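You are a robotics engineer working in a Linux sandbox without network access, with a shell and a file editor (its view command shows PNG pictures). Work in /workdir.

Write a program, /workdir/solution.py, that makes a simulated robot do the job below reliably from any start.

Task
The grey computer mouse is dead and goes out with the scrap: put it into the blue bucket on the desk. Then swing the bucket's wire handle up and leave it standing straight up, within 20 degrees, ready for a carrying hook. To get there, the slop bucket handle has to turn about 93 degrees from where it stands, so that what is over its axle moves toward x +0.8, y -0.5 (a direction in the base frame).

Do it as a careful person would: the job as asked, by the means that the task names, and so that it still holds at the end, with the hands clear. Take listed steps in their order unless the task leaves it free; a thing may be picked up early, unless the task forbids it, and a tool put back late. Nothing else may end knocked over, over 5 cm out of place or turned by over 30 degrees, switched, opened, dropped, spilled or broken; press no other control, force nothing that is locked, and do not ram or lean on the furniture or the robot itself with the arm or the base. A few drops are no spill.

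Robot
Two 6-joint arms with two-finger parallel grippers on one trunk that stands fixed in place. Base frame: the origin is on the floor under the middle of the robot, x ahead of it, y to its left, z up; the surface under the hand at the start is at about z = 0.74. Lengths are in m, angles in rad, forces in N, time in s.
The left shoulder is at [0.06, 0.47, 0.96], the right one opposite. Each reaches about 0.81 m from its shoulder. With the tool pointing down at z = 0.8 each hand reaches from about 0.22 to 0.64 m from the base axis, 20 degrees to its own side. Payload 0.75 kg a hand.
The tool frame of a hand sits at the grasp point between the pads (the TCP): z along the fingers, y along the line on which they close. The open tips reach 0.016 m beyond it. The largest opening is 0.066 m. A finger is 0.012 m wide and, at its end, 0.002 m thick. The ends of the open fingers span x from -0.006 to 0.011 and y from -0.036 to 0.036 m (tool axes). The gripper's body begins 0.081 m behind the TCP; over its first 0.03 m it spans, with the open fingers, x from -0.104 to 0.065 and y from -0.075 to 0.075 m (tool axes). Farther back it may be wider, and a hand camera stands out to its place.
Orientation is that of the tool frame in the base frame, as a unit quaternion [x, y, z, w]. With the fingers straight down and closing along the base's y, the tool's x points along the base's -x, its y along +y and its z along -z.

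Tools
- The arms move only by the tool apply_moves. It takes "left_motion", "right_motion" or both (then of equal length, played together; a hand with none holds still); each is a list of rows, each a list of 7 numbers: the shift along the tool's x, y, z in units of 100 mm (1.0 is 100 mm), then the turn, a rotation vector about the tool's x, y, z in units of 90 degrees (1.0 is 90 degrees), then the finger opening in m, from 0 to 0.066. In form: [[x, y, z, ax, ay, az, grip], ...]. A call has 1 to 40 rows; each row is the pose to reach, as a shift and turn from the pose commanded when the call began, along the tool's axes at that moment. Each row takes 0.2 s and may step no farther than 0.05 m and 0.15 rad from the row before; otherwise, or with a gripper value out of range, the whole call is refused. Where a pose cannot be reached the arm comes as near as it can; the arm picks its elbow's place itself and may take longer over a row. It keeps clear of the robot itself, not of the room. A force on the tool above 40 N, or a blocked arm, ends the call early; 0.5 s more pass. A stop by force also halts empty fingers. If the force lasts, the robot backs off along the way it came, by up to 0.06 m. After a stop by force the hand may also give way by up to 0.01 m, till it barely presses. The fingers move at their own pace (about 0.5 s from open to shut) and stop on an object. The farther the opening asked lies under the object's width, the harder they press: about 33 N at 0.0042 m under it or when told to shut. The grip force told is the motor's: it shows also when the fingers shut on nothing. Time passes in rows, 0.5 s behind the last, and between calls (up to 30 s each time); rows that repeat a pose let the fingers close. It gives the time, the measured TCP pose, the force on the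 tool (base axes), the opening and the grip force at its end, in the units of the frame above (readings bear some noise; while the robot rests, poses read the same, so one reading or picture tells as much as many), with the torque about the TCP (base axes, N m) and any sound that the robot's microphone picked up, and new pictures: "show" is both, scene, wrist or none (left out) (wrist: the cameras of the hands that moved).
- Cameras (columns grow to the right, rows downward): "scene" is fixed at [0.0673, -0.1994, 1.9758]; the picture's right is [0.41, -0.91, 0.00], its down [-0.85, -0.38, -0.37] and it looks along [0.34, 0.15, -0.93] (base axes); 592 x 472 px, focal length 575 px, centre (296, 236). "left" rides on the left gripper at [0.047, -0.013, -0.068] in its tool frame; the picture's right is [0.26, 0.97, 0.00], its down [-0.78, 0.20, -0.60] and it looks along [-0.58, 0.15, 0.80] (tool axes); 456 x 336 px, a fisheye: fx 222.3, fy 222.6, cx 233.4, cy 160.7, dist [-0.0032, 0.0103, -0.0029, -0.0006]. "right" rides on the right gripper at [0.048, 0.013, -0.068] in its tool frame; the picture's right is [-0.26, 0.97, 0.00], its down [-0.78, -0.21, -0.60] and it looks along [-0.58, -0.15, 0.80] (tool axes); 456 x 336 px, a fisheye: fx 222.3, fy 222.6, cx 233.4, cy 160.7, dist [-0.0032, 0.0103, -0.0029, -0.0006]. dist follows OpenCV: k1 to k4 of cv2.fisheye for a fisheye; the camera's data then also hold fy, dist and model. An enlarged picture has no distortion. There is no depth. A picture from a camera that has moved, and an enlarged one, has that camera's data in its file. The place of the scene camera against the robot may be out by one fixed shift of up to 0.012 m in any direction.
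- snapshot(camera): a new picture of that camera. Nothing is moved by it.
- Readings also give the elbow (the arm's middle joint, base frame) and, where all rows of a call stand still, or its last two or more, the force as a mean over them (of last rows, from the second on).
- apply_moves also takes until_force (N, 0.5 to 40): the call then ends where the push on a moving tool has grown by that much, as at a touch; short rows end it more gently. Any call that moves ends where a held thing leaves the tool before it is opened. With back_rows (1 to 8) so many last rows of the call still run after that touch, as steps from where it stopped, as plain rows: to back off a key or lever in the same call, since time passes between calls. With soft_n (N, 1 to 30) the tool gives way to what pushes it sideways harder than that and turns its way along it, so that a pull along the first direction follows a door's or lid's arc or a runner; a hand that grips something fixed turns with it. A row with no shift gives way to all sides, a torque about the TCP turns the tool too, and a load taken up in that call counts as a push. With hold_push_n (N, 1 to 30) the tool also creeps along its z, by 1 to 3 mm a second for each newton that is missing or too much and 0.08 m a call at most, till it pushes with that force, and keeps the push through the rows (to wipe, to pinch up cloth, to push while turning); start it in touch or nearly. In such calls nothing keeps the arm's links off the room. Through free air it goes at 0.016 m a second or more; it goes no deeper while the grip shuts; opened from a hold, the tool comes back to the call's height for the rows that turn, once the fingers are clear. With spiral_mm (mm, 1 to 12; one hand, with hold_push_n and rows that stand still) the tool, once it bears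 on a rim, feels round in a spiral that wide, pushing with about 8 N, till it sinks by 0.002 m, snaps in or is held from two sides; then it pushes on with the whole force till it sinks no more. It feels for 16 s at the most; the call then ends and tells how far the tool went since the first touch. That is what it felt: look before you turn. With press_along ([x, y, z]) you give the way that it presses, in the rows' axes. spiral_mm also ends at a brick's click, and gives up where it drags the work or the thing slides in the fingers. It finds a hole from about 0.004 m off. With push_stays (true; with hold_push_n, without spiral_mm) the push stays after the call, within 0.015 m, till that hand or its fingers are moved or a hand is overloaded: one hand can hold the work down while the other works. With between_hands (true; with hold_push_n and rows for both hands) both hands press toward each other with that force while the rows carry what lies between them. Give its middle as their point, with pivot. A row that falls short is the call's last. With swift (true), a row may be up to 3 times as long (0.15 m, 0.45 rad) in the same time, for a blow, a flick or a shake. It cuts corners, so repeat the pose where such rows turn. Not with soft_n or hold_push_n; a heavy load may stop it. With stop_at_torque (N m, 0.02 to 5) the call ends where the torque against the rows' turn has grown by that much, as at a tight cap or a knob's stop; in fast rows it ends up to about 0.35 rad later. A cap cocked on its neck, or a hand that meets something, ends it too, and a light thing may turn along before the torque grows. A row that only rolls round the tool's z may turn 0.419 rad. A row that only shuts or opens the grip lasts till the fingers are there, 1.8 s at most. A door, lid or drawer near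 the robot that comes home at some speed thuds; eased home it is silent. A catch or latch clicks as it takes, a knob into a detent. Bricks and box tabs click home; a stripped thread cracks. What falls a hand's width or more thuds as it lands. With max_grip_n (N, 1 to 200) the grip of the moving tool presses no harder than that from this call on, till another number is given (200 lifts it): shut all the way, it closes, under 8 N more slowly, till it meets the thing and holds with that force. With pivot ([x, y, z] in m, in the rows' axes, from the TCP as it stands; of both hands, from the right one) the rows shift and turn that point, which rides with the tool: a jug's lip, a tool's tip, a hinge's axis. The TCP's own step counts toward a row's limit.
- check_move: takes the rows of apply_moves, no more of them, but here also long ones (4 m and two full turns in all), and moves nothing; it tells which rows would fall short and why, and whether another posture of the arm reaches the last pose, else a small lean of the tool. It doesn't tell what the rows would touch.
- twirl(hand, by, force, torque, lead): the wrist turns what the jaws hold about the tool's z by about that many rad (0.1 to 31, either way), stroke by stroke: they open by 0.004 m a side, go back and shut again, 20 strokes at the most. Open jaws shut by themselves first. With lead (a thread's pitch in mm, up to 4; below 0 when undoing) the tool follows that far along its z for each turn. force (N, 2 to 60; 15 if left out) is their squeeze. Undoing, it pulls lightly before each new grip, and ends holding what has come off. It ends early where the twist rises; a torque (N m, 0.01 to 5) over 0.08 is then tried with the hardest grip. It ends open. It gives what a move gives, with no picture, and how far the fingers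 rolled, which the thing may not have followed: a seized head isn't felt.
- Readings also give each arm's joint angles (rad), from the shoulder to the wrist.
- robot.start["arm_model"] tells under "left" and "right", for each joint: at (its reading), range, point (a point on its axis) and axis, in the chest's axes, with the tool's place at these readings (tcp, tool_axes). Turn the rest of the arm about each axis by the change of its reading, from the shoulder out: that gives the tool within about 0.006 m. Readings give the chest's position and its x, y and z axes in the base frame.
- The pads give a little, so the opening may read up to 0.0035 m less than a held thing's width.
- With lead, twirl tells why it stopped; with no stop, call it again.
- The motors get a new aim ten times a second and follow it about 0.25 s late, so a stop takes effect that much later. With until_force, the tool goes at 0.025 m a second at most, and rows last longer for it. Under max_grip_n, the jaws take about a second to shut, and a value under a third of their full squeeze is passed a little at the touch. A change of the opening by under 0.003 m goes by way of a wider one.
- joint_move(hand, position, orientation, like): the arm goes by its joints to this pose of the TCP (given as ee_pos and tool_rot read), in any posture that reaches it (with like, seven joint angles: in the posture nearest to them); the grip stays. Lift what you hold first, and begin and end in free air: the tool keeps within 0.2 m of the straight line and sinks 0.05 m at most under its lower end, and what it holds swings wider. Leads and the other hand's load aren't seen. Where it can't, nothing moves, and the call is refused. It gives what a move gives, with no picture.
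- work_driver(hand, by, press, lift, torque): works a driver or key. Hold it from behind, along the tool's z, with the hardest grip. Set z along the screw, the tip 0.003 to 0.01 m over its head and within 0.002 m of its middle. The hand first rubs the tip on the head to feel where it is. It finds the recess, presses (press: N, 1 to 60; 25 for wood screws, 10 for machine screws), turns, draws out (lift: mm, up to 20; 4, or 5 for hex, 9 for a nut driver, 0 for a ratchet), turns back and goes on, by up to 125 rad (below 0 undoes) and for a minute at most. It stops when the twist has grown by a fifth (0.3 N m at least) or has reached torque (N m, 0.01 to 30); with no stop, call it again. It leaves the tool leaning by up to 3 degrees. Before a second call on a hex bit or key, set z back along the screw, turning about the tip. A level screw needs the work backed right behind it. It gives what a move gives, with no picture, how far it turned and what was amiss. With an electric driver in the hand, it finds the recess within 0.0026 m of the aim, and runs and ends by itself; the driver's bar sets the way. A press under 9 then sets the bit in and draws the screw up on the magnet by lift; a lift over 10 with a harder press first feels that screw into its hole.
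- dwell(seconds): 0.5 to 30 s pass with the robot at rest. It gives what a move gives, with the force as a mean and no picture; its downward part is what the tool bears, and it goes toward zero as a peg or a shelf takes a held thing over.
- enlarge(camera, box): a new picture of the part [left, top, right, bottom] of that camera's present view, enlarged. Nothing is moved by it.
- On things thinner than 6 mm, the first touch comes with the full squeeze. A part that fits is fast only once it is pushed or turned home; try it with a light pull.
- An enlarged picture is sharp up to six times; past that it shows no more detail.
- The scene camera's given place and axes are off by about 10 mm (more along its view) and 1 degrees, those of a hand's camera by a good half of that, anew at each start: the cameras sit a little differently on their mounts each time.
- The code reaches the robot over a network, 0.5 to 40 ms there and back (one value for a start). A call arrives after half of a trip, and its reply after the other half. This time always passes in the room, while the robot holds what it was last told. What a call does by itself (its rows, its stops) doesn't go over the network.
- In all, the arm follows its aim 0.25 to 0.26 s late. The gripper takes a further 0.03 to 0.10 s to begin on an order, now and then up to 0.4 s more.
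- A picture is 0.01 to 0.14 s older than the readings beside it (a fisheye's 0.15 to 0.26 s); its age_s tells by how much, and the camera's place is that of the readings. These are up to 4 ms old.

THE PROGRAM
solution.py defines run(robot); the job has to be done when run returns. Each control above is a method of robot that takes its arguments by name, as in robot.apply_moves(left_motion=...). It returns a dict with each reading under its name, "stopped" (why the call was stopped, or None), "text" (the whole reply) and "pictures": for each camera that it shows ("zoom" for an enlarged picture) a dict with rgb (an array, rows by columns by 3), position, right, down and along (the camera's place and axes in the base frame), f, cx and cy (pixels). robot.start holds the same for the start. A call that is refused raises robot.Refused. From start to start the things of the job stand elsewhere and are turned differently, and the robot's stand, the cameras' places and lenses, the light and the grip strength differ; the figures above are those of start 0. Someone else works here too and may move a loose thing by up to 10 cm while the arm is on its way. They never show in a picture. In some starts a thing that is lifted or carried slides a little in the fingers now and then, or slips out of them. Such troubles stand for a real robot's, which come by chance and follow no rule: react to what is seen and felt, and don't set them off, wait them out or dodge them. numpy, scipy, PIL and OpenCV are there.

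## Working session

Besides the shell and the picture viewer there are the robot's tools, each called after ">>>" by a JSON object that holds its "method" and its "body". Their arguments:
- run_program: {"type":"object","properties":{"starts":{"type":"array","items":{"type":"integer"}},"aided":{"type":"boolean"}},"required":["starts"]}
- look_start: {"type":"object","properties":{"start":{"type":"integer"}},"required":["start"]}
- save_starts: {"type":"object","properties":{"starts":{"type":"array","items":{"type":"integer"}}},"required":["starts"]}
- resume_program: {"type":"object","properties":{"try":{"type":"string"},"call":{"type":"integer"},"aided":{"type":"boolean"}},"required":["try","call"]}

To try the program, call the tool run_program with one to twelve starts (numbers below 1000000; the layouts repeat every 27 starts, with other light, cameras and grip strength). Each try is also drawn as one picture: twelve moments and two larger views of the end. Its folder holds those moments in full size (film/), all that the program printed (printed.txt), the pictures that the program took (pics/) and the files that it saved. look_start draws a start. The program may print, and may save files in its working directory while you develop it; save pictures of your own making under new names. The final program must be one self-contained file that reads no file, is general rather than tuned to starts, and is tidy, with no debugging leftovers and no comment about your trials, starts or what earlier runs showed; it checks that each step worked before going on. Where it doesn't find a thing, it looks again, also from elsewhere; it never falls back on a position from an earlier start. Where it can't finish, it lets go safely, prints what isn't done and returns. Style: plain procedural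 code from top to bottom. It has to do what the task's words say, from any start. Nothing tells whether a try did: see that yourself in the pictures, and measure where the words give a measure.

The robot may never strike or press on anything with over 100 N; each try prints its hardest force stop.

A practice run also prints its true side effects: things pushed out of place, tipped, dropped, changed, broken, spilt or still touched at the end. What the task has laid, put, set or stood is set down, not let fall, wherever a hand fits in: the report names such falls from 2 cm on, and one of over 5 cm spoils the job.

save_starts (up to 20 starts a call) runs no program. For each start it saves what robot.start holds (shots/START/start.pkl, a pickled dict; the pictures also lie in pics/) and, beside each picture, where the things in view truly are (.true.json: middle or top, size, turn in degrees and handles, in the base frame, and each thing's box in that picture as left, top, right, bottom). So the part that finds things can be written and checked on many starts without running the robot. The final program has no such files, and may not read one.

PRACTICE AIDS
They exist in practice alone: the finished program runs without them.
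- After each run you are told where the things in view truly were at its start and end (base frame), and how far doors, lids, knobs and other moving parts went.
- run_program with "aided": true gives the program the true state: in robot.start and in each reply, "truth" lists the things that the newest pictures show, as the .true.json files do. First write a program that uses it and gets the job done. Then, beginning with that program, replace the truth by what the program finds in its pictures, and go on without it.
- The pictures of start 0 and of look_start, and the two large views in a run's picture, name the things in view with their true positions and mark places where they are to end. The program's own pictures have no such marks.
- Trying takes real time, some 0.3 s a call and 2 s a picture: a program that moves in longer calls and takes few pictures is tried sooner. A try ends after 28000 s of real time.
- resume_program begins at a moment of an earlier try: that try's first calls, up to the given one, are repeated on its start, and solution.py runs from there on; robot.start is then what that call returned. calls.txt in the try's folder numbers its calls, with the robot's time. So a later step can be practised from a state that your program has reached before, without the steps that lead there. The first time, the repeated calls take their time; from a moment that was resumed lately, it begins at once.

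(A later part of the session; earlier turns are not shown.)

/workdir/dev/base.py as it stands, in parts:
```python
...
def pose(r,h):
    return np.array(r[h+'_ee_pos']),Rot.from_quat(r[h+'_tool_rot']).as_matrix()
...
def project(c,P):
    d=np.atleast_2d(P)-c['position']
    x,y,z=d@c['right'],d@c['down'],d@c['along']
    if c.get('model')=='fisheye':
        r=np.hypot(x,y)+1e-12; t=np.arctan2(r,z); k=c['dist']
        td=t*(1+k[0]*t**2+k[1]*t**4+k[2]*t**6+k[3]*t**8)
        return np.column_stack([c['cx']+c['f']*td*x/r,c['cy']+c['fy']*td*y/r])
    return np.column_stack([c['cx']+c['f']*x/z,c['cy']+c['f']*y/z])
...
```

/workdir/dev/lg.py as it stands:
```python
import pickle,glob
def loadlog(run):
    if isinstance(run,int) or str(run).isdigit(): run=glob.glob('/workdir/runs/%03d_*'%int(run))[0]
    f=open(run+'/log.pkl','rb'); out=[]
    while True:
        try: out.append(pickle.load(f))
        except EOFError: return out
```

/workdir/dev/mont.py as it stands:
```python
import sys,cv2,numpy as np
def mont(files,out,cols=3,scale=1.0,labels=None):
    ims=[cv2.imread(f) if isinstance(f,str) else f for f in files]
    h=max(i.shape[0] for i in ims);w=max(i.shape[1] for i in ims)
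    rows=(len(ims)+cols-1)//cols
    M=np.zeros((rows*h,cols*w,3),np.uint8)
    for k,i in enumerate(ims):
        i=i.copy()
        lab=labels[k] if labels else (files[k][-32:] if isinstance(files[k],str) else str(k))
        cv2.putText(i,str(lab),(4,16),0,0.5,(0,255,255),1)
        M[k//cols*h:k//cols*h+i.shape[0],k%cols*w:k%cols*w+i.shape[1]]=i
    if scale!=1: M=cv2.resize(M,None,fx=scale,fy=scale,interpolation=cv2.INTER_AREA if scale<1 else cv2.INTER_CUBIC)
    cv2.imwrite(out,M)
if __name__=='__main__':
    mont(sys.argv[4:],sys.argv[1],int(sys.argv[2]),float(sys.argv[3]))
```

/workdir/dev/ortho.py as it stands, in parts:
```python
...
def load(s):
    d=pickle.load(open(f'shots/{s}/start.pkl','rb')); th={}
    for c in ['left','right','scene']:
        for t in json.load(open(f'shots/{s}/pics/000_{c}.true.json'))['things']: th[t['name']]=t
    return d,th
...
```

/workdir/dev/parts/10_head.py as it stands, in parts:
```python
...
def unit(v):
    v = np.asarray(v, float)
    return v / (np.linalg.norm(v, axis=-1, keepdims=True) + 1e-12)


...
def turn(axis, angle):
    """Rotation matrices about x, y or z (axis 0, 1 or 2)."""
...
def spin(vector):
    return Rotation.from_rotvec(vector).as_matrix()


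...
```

View /workdir/dev/m1.png

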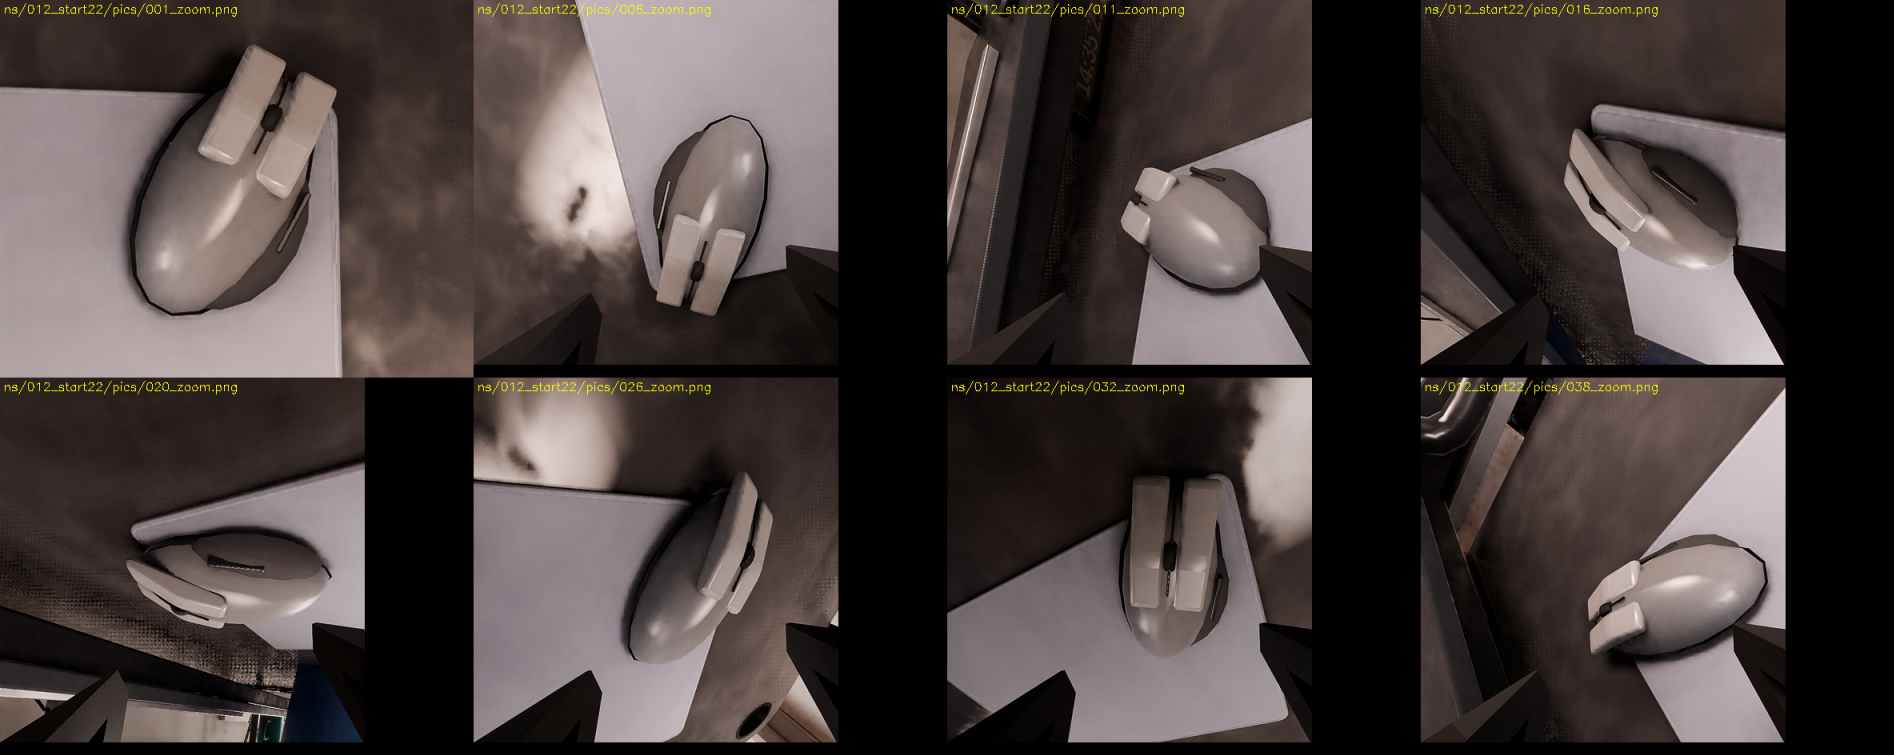

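View /workdir/dev/m2.png

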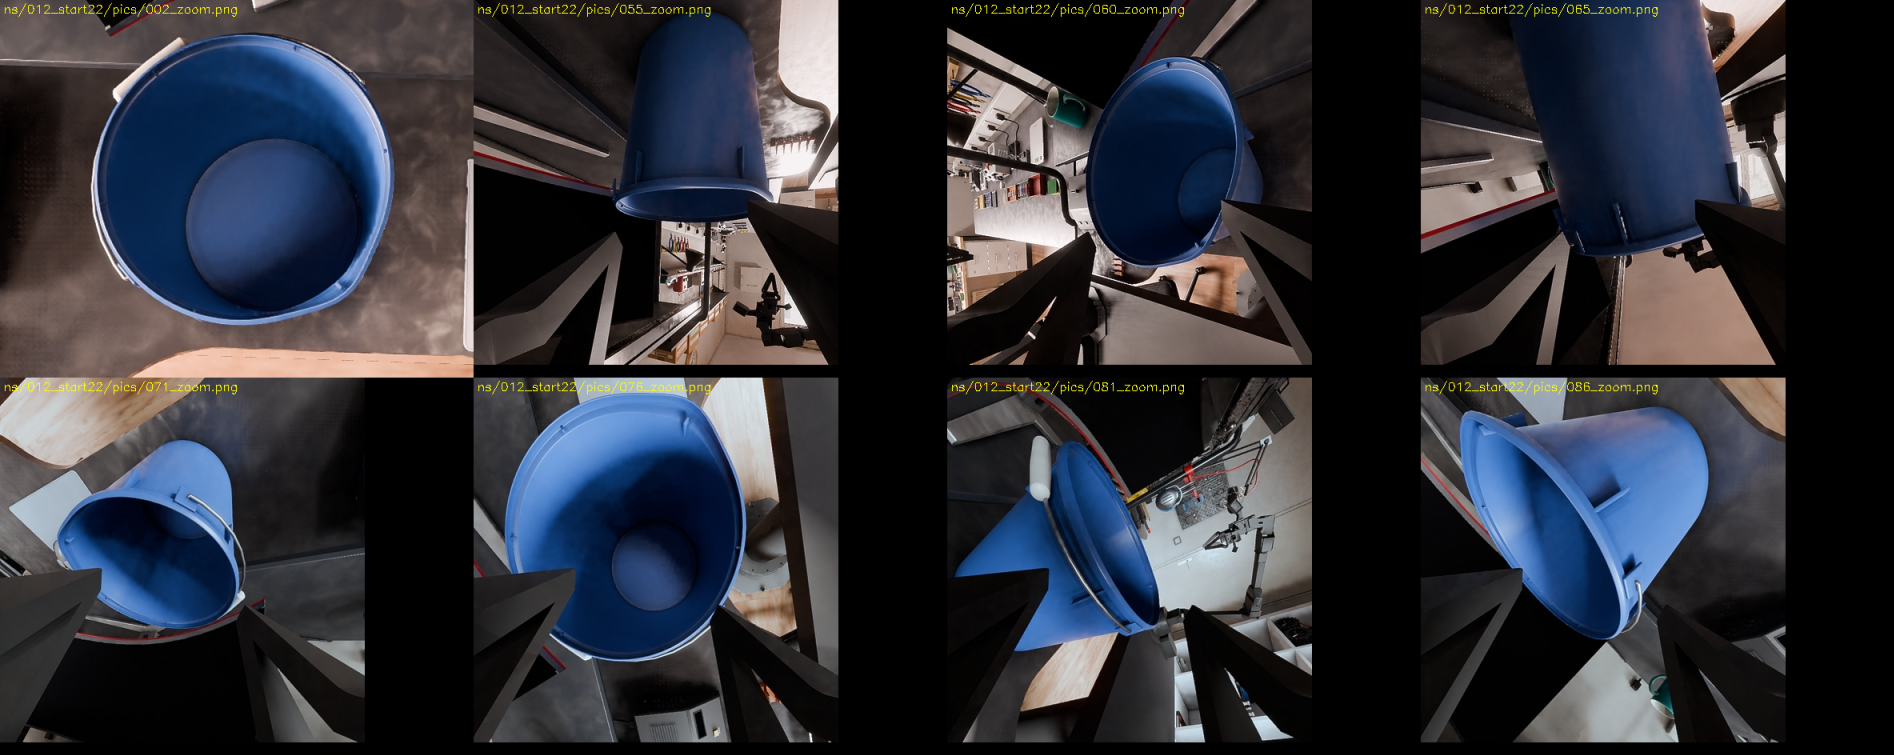

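```bash
cd /workdir && cat > dev/gridv.py <<'E'
import sys,cv2,numpy as np
sys.path.insert(0,'/workdir/dev')
from mont import mont
def gridv(im,box,s,step=20,gamma=0.7):
    x0,y0,x1,y1=box
    c=cv2.resize(im[y0:y1,x0:x1],None,fx=s,fy=s,interpolation=cv2.INTER_CUBIC)
    c=(255*(c/255)**gamma).astype(np.uint8)
    for x in range((x0//step+1)*step,x1,step):
        for y in range((y0//step+1)*step,y1,step):
            cv2.circle(c,(int((x-x0)*s),int((y-y0)*s)),1,(0,255,0),-1)
            cv2.putText(c,str(y),(0,int((y-y0)*s)+4),0,0.35,(0,255,255))
        cv2.putText(c,str(x),(int((x-x0)*s)-10,c.shape[0]-3),0,0.35,(0,255,255))
    return c
E
python3 - <<'E'
import sys; sys.path.insert(0,'dev')
from gridv import *
P='runs/012_start22/pics/'
a=gridv(cv2.imread(P+'001_zoom.png'),(140,40,440,410),2.3)
b=gridv(cv2.imread(P+'032_zoom.png'),(200,105,365,360),3.3)
c=gridv(cv2.imread(P+'026_zoom.png'),(175,105,385,370),3.2)
mont([a,b,c],'dev/m1.png',3,1,['s','032','026'])
a=gridv(cv2.imread(P+'006_zoom.png'),(210,135,380,405),3)
b=gridv(cv2.imread(P+'016_zoom.png'),(170,140,410,350),3)
c=gridv(cv2.imread(P+'020_zoom.png'),(150,170,425,325),2.7)
mont([a,b,c],'dev/m2.png',3,1,['006','016','020'])
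E
```

```text
(no output)
```

View /workdir/dev/m1.png

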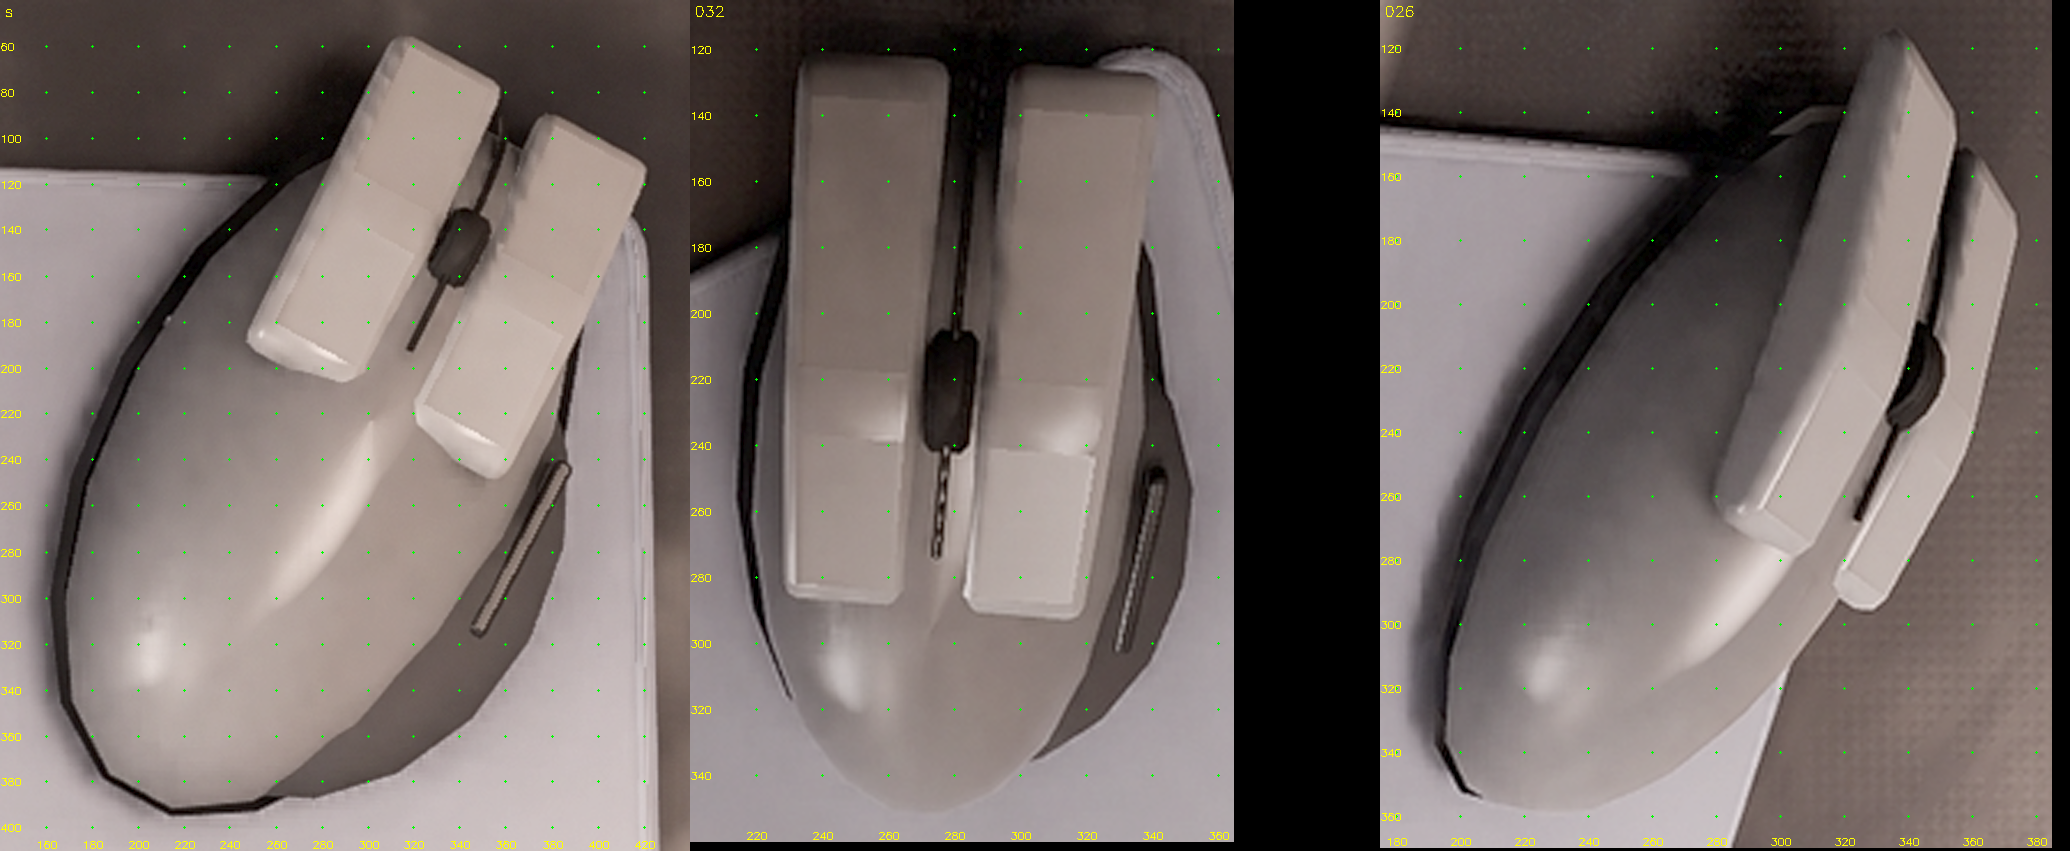

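View /workdir/dev/m2.png

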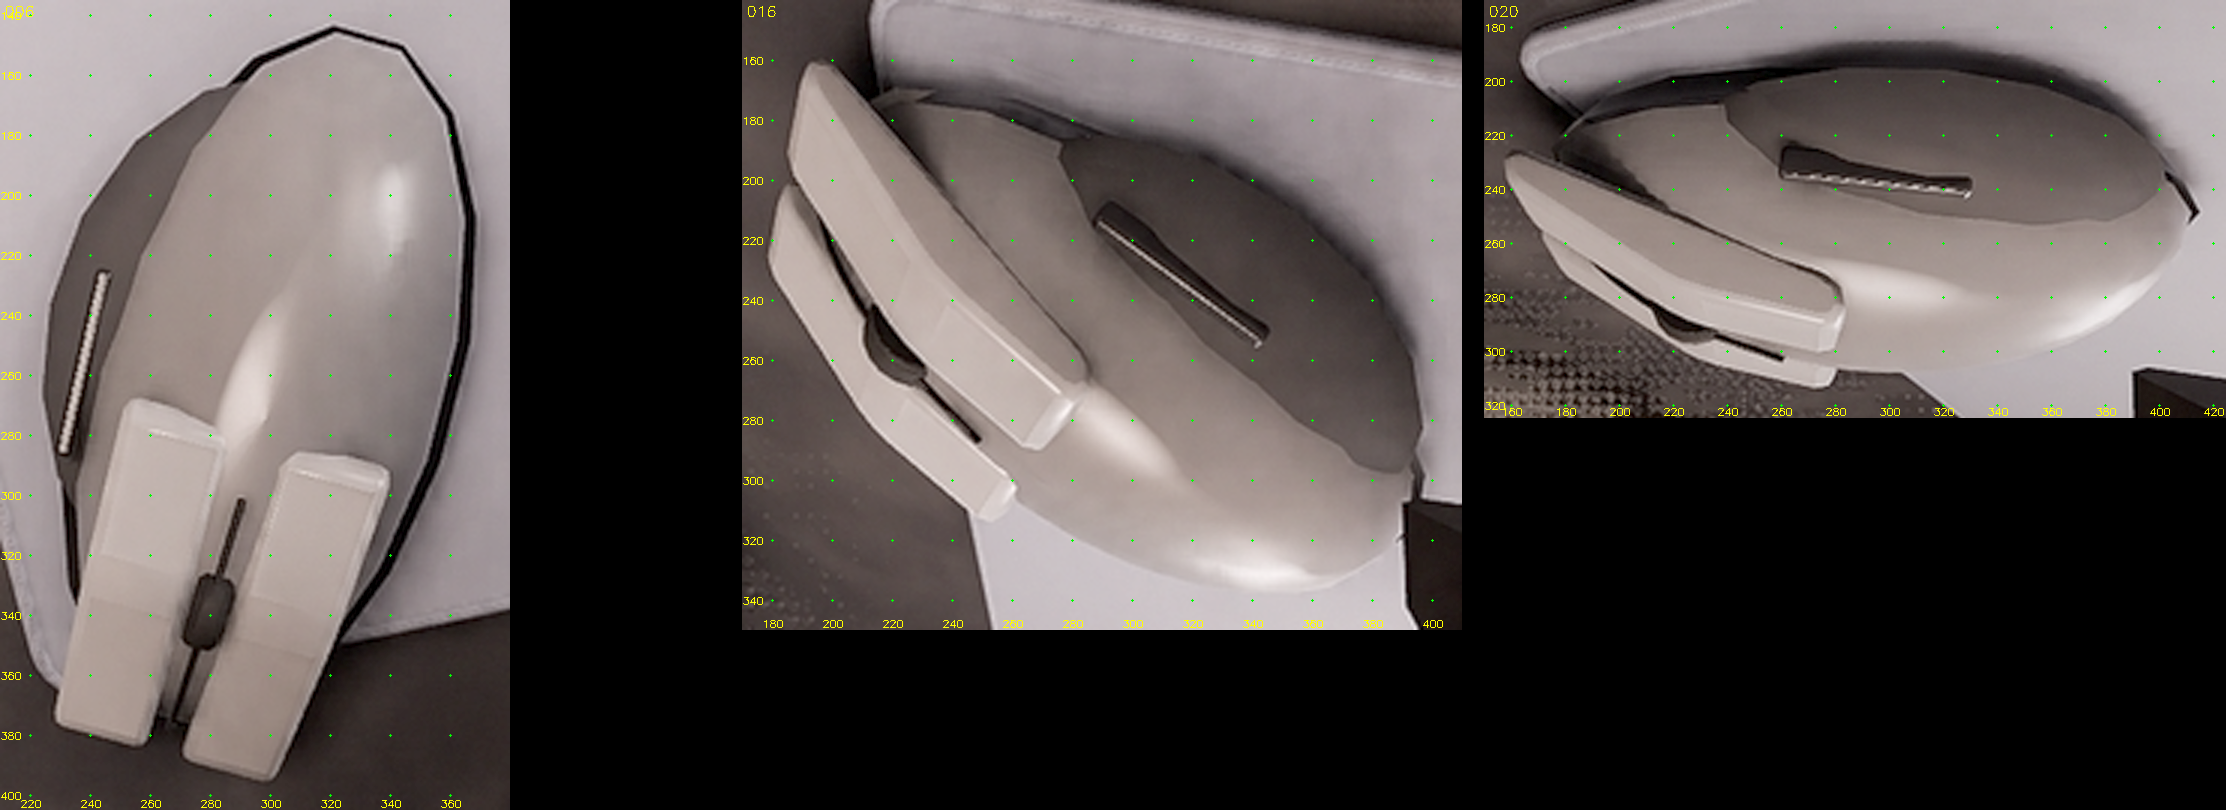

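```bash
cd /workdir && cat > dev/ba.py <<'E'
import sys; sys.path.insert(0,'dev')
from lg import *; from base import project
exec(open('dev/parts/10_head.py').read())
np.set_printoptions(precision=4,suppress=True,linewidth=200)
L={n:r for n,name,kw,r,st in loadlog(12)}
cams={k:L[n]['pictures']['zoom'] for k,n in dict(s=1,a006=6,a011=10,a016=14,a020=18,a026=23,a032=28,a038=32).items()}
conv=dict(s=(140,40,0,2.3),a032=(200,105,690,3.3),a026=(175,105,1380,3.2),a006=(210,135,0,3),a016=(170,140,742,3),a020=(150,170,1484,2.7))
pts={'seam':dict(s=(410,349),a032=(936,557),a026=(1858,519),a006=(241,499),a016=(979,441),a020=(1782,358)),
'sbf':dict(s=(566,464),a032=(1157,483),a006=(63,452),a016=(1098,222),a020=(1784,175)),
'sbr':dict(s=(477,632),a032=(1120,650),a006=(104,272),a016=(1260,343),a020=(1970,195)),
'LRO':dict(s=(272,325),a032=(802,581),a026=(1757,514),a006=(378,483),a016=(981,514)),
'LRI':dict(s=(347,366),a032=(892,586),a026=(1802,545),a006=(291,467),a016=(1008,480)),
'RRI':dict(s=(428,400),a032=(975,596),a006=(213,441),a016=(1027,441)),
'RRO':dict(s=(501,441),a032=(1074,603),a006=(131,419),a016=(1059,399),a020=(1829,321)),
'LFO':dict(s=(405,52),a032=(812,96),a006=(268,769),a026=(1900,55)),
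'RFO':dict(s=(630,165),a032=(1142,116),a006=(63,710),a016=(810,92)),
'RB1':dict(s=(562,330),a032=(1092,455),a006=(102,550),a016=(952,305)),
'LB1':dict(s=(330,215),a032=(800,435),a006=(345,605),a026=(1846,350)),
'LB2':dict(s=(355,172),a032=(800,365),a006=(325,657),a026=(1858,292)),
'tail':dict(s=(105,777),a006=(405,46),a026=(1436,742)),
'tail2':dict(s=(170,815),a006=(335,25),a020=(2198,212)),
'wheel':dict(s=(459,247),a032=(950,400),a006=(208,610),a016=(885,365),a026=(1935,385))}
M0=np.array([0.484,-0.402,0.743]); R0=turn(2,np.radians(-28))
def moved(c,x):
    R=spin(x[3:]); d=dict(c); d['position']=c['position']+x[:3]
    for k in ('right','down','along'): d[k]=R@c[k]
    return d
ck=list(conv)
def res(x):
    P=x[:3*len(pts)].reshape(-1,3); C=x[3*len(pts):].reshape(-1,6); r=[]
    cc={k:moved(cams[k],c) for k,c in zip(ck,C)}
    for p,obs in zip(P,pts.values()):
        for k,(X,Y) in obs.items():
            x0,y0,o,s=conv[k]; r+=list(project(cc[k],M0+R0@p)[0]-[x0+(X-o)/s,y0+Y/s])
    return np.r_[r,(C/([0.005]*3+[0.02]*3)).ravel()]
s=least_squares(res,np.zeros(3*len(pts)+6*len(ck)),x_scale=0.01,loss='soft_l1')
P=s.x[:3*len(pts)].reshape(-1,3)
if __name__=='__main__':
    for k,p in zip(pts,P): print(k,p)
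    print(s.x[3*len(pts):].reshape(-1,6)); print(np.abs(s.fun).round(1))
E
python3 dev/ba.py
```

```text
seam [0.0084 0.0049 0.0387]
sbf [ 0.0107 -0.0246  0.0191]
sbr [-0.0174 -0.0246  0.0186]
LRO [0.0018 0.0233 0.0378]
LRI [0.002  0.011  0.0374]
RRI [ 0.0025 -0.001   0.038 ]
RRO [ 0.0021 -0.0133  0.0374]
LFO [0.0535 0.0236 0.0182]
RFO [ 0.0541 -0.0134  0.0196]
RB1 [ 0.022  -0.0132  0.0355]
LB1 [0.0214 0.0236 0.0354]
LB2 [0.0289 0.0238 0.0327]
tail [-0.0596  0.0107  0.001 ]
tail2 [-0.0602 -0.0002  0.0043]
wheel [0.0268 0.0052 0.036 ]
[[-0.0007 -0.0018 -0.0009  0.0024  0.0025  0.0043]
 [ 0.0014  0.0027  0.0027 -0.0038 -0.0079 -0.0117]
 [ 0.0019  0.0036 -0.0027  0.005   0.01   -0.0085]
 [-0.0041  0.0011 -0.0001 -0.0132  0.0099 -0.0185]
 [ 0.0021 -0.0024  0.0003  0.0083  0.0106 -0.0009]
 [-0.0012 -0.0031  0.0006 -0.0163 -0.0049  0.0073]]
[0.2 0.7 0.4 0.8 0.1 0.1 0.1 1.1 0.1 0.5 0.3 0.1 0.1 1.9 0.6 0.2 0.4 0.6 0.1 0.4 1.  0.3 0.2 2.7 0.1 0.2 0.3 1.6 0.9 0.1 0.1 0.1 0.5 0.6 0.7 0.5 0.1 1.4 0.2 0.3 0.2 0.4 1.4 0.5 0.6 0.5 0.  1.6 1.1
 1.6 1.  0.5 0.3 1.4 0.7 0.4 0.2 1.  0.4 0.5 0.5 2.9 1.8 0.2 0.5 0.1 0.1 0.7 2.5 0.7 1.9 0.2 2.  0.2 0.6 0.4 1.9 0.2 0.7 1.2 0.2 0.3 0.8 2.2 0.3 0.3 0.7 0.9 0.1 0.  0.3 0.2 1.3 0.1 0.2 0.8 0.1 0.1
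 3.4 2.1 2.5 2.6 3.3 0.1 0.1 0.1 1.7 0.7 1.  0.3 1.5 0.2 1.4 2.  0.4 4.5 0.4 0.6 0.6 0.8 0.  0.5 1.3 2.4 0.5 2.2 0.1 1.2 0.7 1.  1.8 0.6 0.1 0.4 0.2 0.1 0.1 0.2 0.3 0.5 0.5 0.2 0.4 0.6 0.4 0.7 0.5
 0.2 0.5 0.4 0.8 0.2 0.  0.7 0.5 0.9 0.4 0.5 0.1 0.4 0.5 0.  0.2 0.6 0.1 0.8 0.2 0.4]
```

```bash
cd /workdir && python3 - <<'E'
import sys; sys.path.insert(0,'dev')
from gridv import *
P='runs/012_start22/pics/'
ims=[gridv(cv2.imread(P+n+'.png'),(0,0,456,456 if 'zoom' in n else 336),1.4,40,0.5) for n in ('042_right','043_zoom','044_zoom','046_right','047_zoom','048_zoom')]
mont(ims,'dev/m1.png',3,1)
from ortho import load
from base import *
np.set_printoptions(precision=4,suppress=True,linewidth=200)
for s in (0,1,2,3,4,5,22):
    d,th=load(s)
    for h in ('left','right'):
        c=d['pictures'][h]; p,R=pose(d,h); print(s,h,R.T@(c['position']-p),R.T@c['along'],R.T@c['right'],c['f'],c['cx'],c['cy'])
E
```

```text
0 left [ 0.0475 -0.0124 -0.0678] [-0.5755  0.1533  0.8033] [ 0.2549  0.967  -0.0019] 222.3 233.4 160.7
0 right [ 0.0476  0.0115 -0.068 ] [-0.5763 -0.1527  0.8028] [-0.257   0.9665 -0.0007] 222.3 233.4 160.7
1 left [ 0.048  -0.0124 -0.0679] [-0.5761  0.1519  0.803 ] [ 0.2546  0.967  -0.0002] 222.3 233.4 160.7
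1 right [ 0.0473  0.0115 -0.068 ] [-0.577  -0.154   0.8021] [-0.2579  0.9663  0.    ] 222.3 233.4 160.7
2 left [ 0.048  -0.0123 -0.0678] [-0.5756  0.1519  0.8035] [0.2559 0.9667 0.0004] 222.3 233.4 160.7
2 right [ 0.0467  0.0117 -0.0679] [-0.5748 -0.1522  0.804 ] [-0.2548  0.9669  0.0008] 222.3 233.4 160.7
3 left [ 0.0468 -0.0122 -0.0677] [-0.5752  0.153   0.8035] [ 0.2556  0.9668 -0.0012] 222.3 233.4 160.7
3 right [ 0.0486  0.0128 -0.0678] [-0.5758 -0.1523  0.8032] [-0.2558  0.9667 -0.    ] 222.3 233.4 160.7
4 left [ 0.0479 -0.0125 -0.0678] [-0.5756  0.1533  0.8032] [ 0.2574  0.9663 -0.    ] 222.3 233.4 160.7
4 right [ 0.0474  0.0119 -0.0678] [-0.5771 -0.1528  0.8023] [-0.255   0.967   0.0006] 222.3 233.4 160.7
5 left [ 0.0483 -0.0123 -0.0679] [-0.5774  0.1534  0.8019] [ 0.2562  0.9667 -0.0005] 222.3 233.4 160.7
5 right [ 0.047   0.0116 -0.0679] [-0.5774 -0.1515  0.8022] [-0.255   0.967  -0.0009] 222.3 233.4 160.7
22 left [ 0.0478 -0.0131 -0.0681] [-0.5745  0.1525  0.8041] [ 0.2563  0.9666 -0.0003] 222.3 233.4 160.7
22 right [ 0.0464  0.013  -0.0681] [-0.5752 -0.1545  0.8034] [-0.2567  0.9664  0.0019] 222.3 233.4 160.7
```

View /workdir/dev/m1.png

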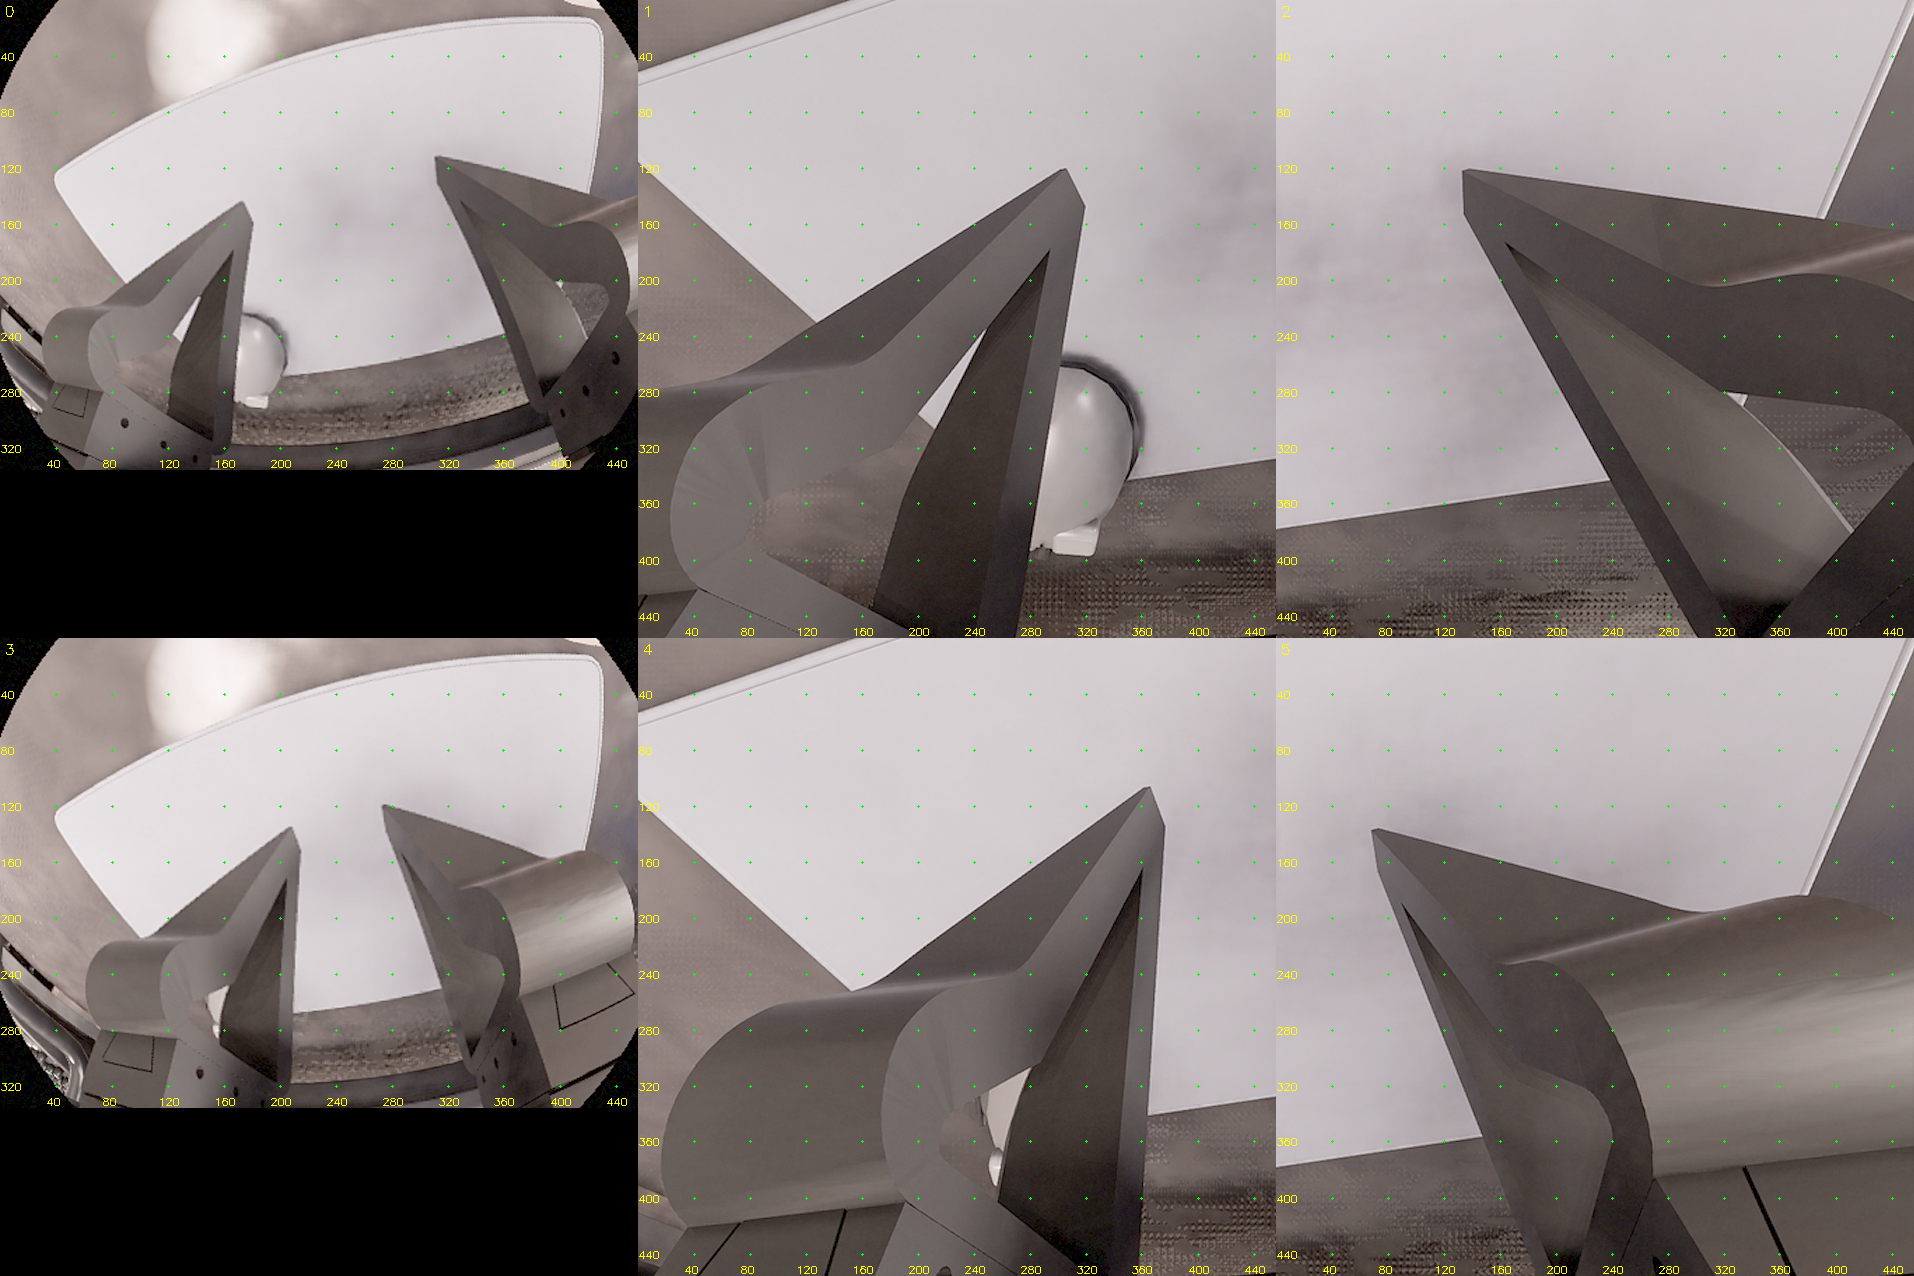

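```bash
cd /workdir && cat > dev/ba2.py <<'E'
import sys; sys.path.insert(0,'dev')
from lg import *; from base import project,pose
exec(open('dev/parts/10_head.py').read())
np.set_printoptions(precision=4,suppress=True,linewidth=200)
L={n:r for n,name,kw,r,st in loadlog(12)}
print([k for k in L[35]]); print([k for k in L[36]]); print(L[35]['pictures']['right'].keys())
def moved(c,x):
    R=spin(x[3:]); d=dict(c); d['position']=c['position']+x[:3]
    for k in ('right','down','along'): d[k]=R@c[k]
    return d
obs=[(36,34,-1,(305,120),(319,147),(274,456),(127,229)),(40,38,-1,(365,106),(376,134),(358,456),(180,236)),(37,34,1,(134,121),(134,153),(303,456),(390,155)),(41,38,1,(69,137),(73,166),(187,456),(280,190))]
def res(x):
    B,C=x[0:3],x[3:6]; D=np.r_[x[6],x[7],-0.05]; A=np.r_[x[8],x[9],-0.03]; r=[]
    for n,m,s,b,c,d,a in obs:
        p,R=pose(L[m],'right'); w=L[m]['right_grip_width']
        cam=moved(L[n]['pictures']['zoom'],np.r_[R@x[10:13],R@x[13:16]])
        pr=lambda P: project(cam,p+R@((P+[0,w/2,0])*[1,s,1]))[0]
        r+=list(pr(B)-b)+list(pr(C)-c)
        for U,V,o in ((C,D,d),(B,A,a)):
            t=unit(pr(V)-pr(U)); e=o-pr(U); r.append(t[0]*e[1]-t[1]*e[0])
    return np.r_[r,x[10:13]/0.004,x[13:16]/0.006,(x[7]-x[4])/0.0005,(x[2]-0.016)/0.002,(x[5]-0.016)/0.002]
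s=least_squares(res,np.r_[-.004,0,.016,.008,0,.016,.015,0,-.02,.02,np.zeros(6)],x_scale=0.01)
print(s.x,s.fun.round(1),L[34]['right_grip_width'],L[38]['right_grip_width'])
E
python3 dev/ba2.py
```

```text
['stopped', 'text', 'taken', 'truth', 'pictures']
['stopped', 'text', '1.65 times; it has an f, cx and cy of its own', 'truth', 'pictures']
dict_keys(['position', 'right', 'down', 'along', 'f', 'cx', 'cy', 'fy', 'dist', 'model', 'age_s', 'rgb'])
[-0.0016  0.0008  0.0137 -0.0143  0.002   0.0176 -0.0312  0.0056  0.0092  0.0181  0.     -0.0051 -0.0098 -0.0136 -0.0021 -0.004 ] [ 0.4 -0.1  1.9 -0.4 -3.3  0.2 -1.1  0.2 -1.6  0.7  2.7  1.4 -1.   0.6  0.4 -0.5 -1.1  1.4  0.3 -0.4  3.6 -0.6 -1.5  0.   0.  -1.3 -2.5 -2.3 -0.3 -0.7  7.2 -1.1  0.8] 0.0662 0.03
```

```bash
cd /workdir && python3 - <<'E'
import sys; sys.path.insert(0,'dev')
from ortho import *
from mont import mont
ims=[];lab=[]
for s in range(0,12):
    d,th=load(s)
    for h in ('left','right'):
        im=d['pictures'][h]['rgb'][40:260,70:400,::-1]; ims.append((255*(im/255)**0.6).astype(np.uint8)); lab.append('%d %s'%(s,h))
mont(ims,'dev/m1.png',6,1,lab)
ims=[];lab=[]
for s in (0,3,5,9,13,17,19,26,31):
    d,th=load(s); ims.append(np.ascontiguousarray(d['pictures']['scene']['rgb'][...,::-1])); lab.append(s)
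mont(ims,'dev/m2.png',3,1,lab)
E
```

```text
(no output)
```

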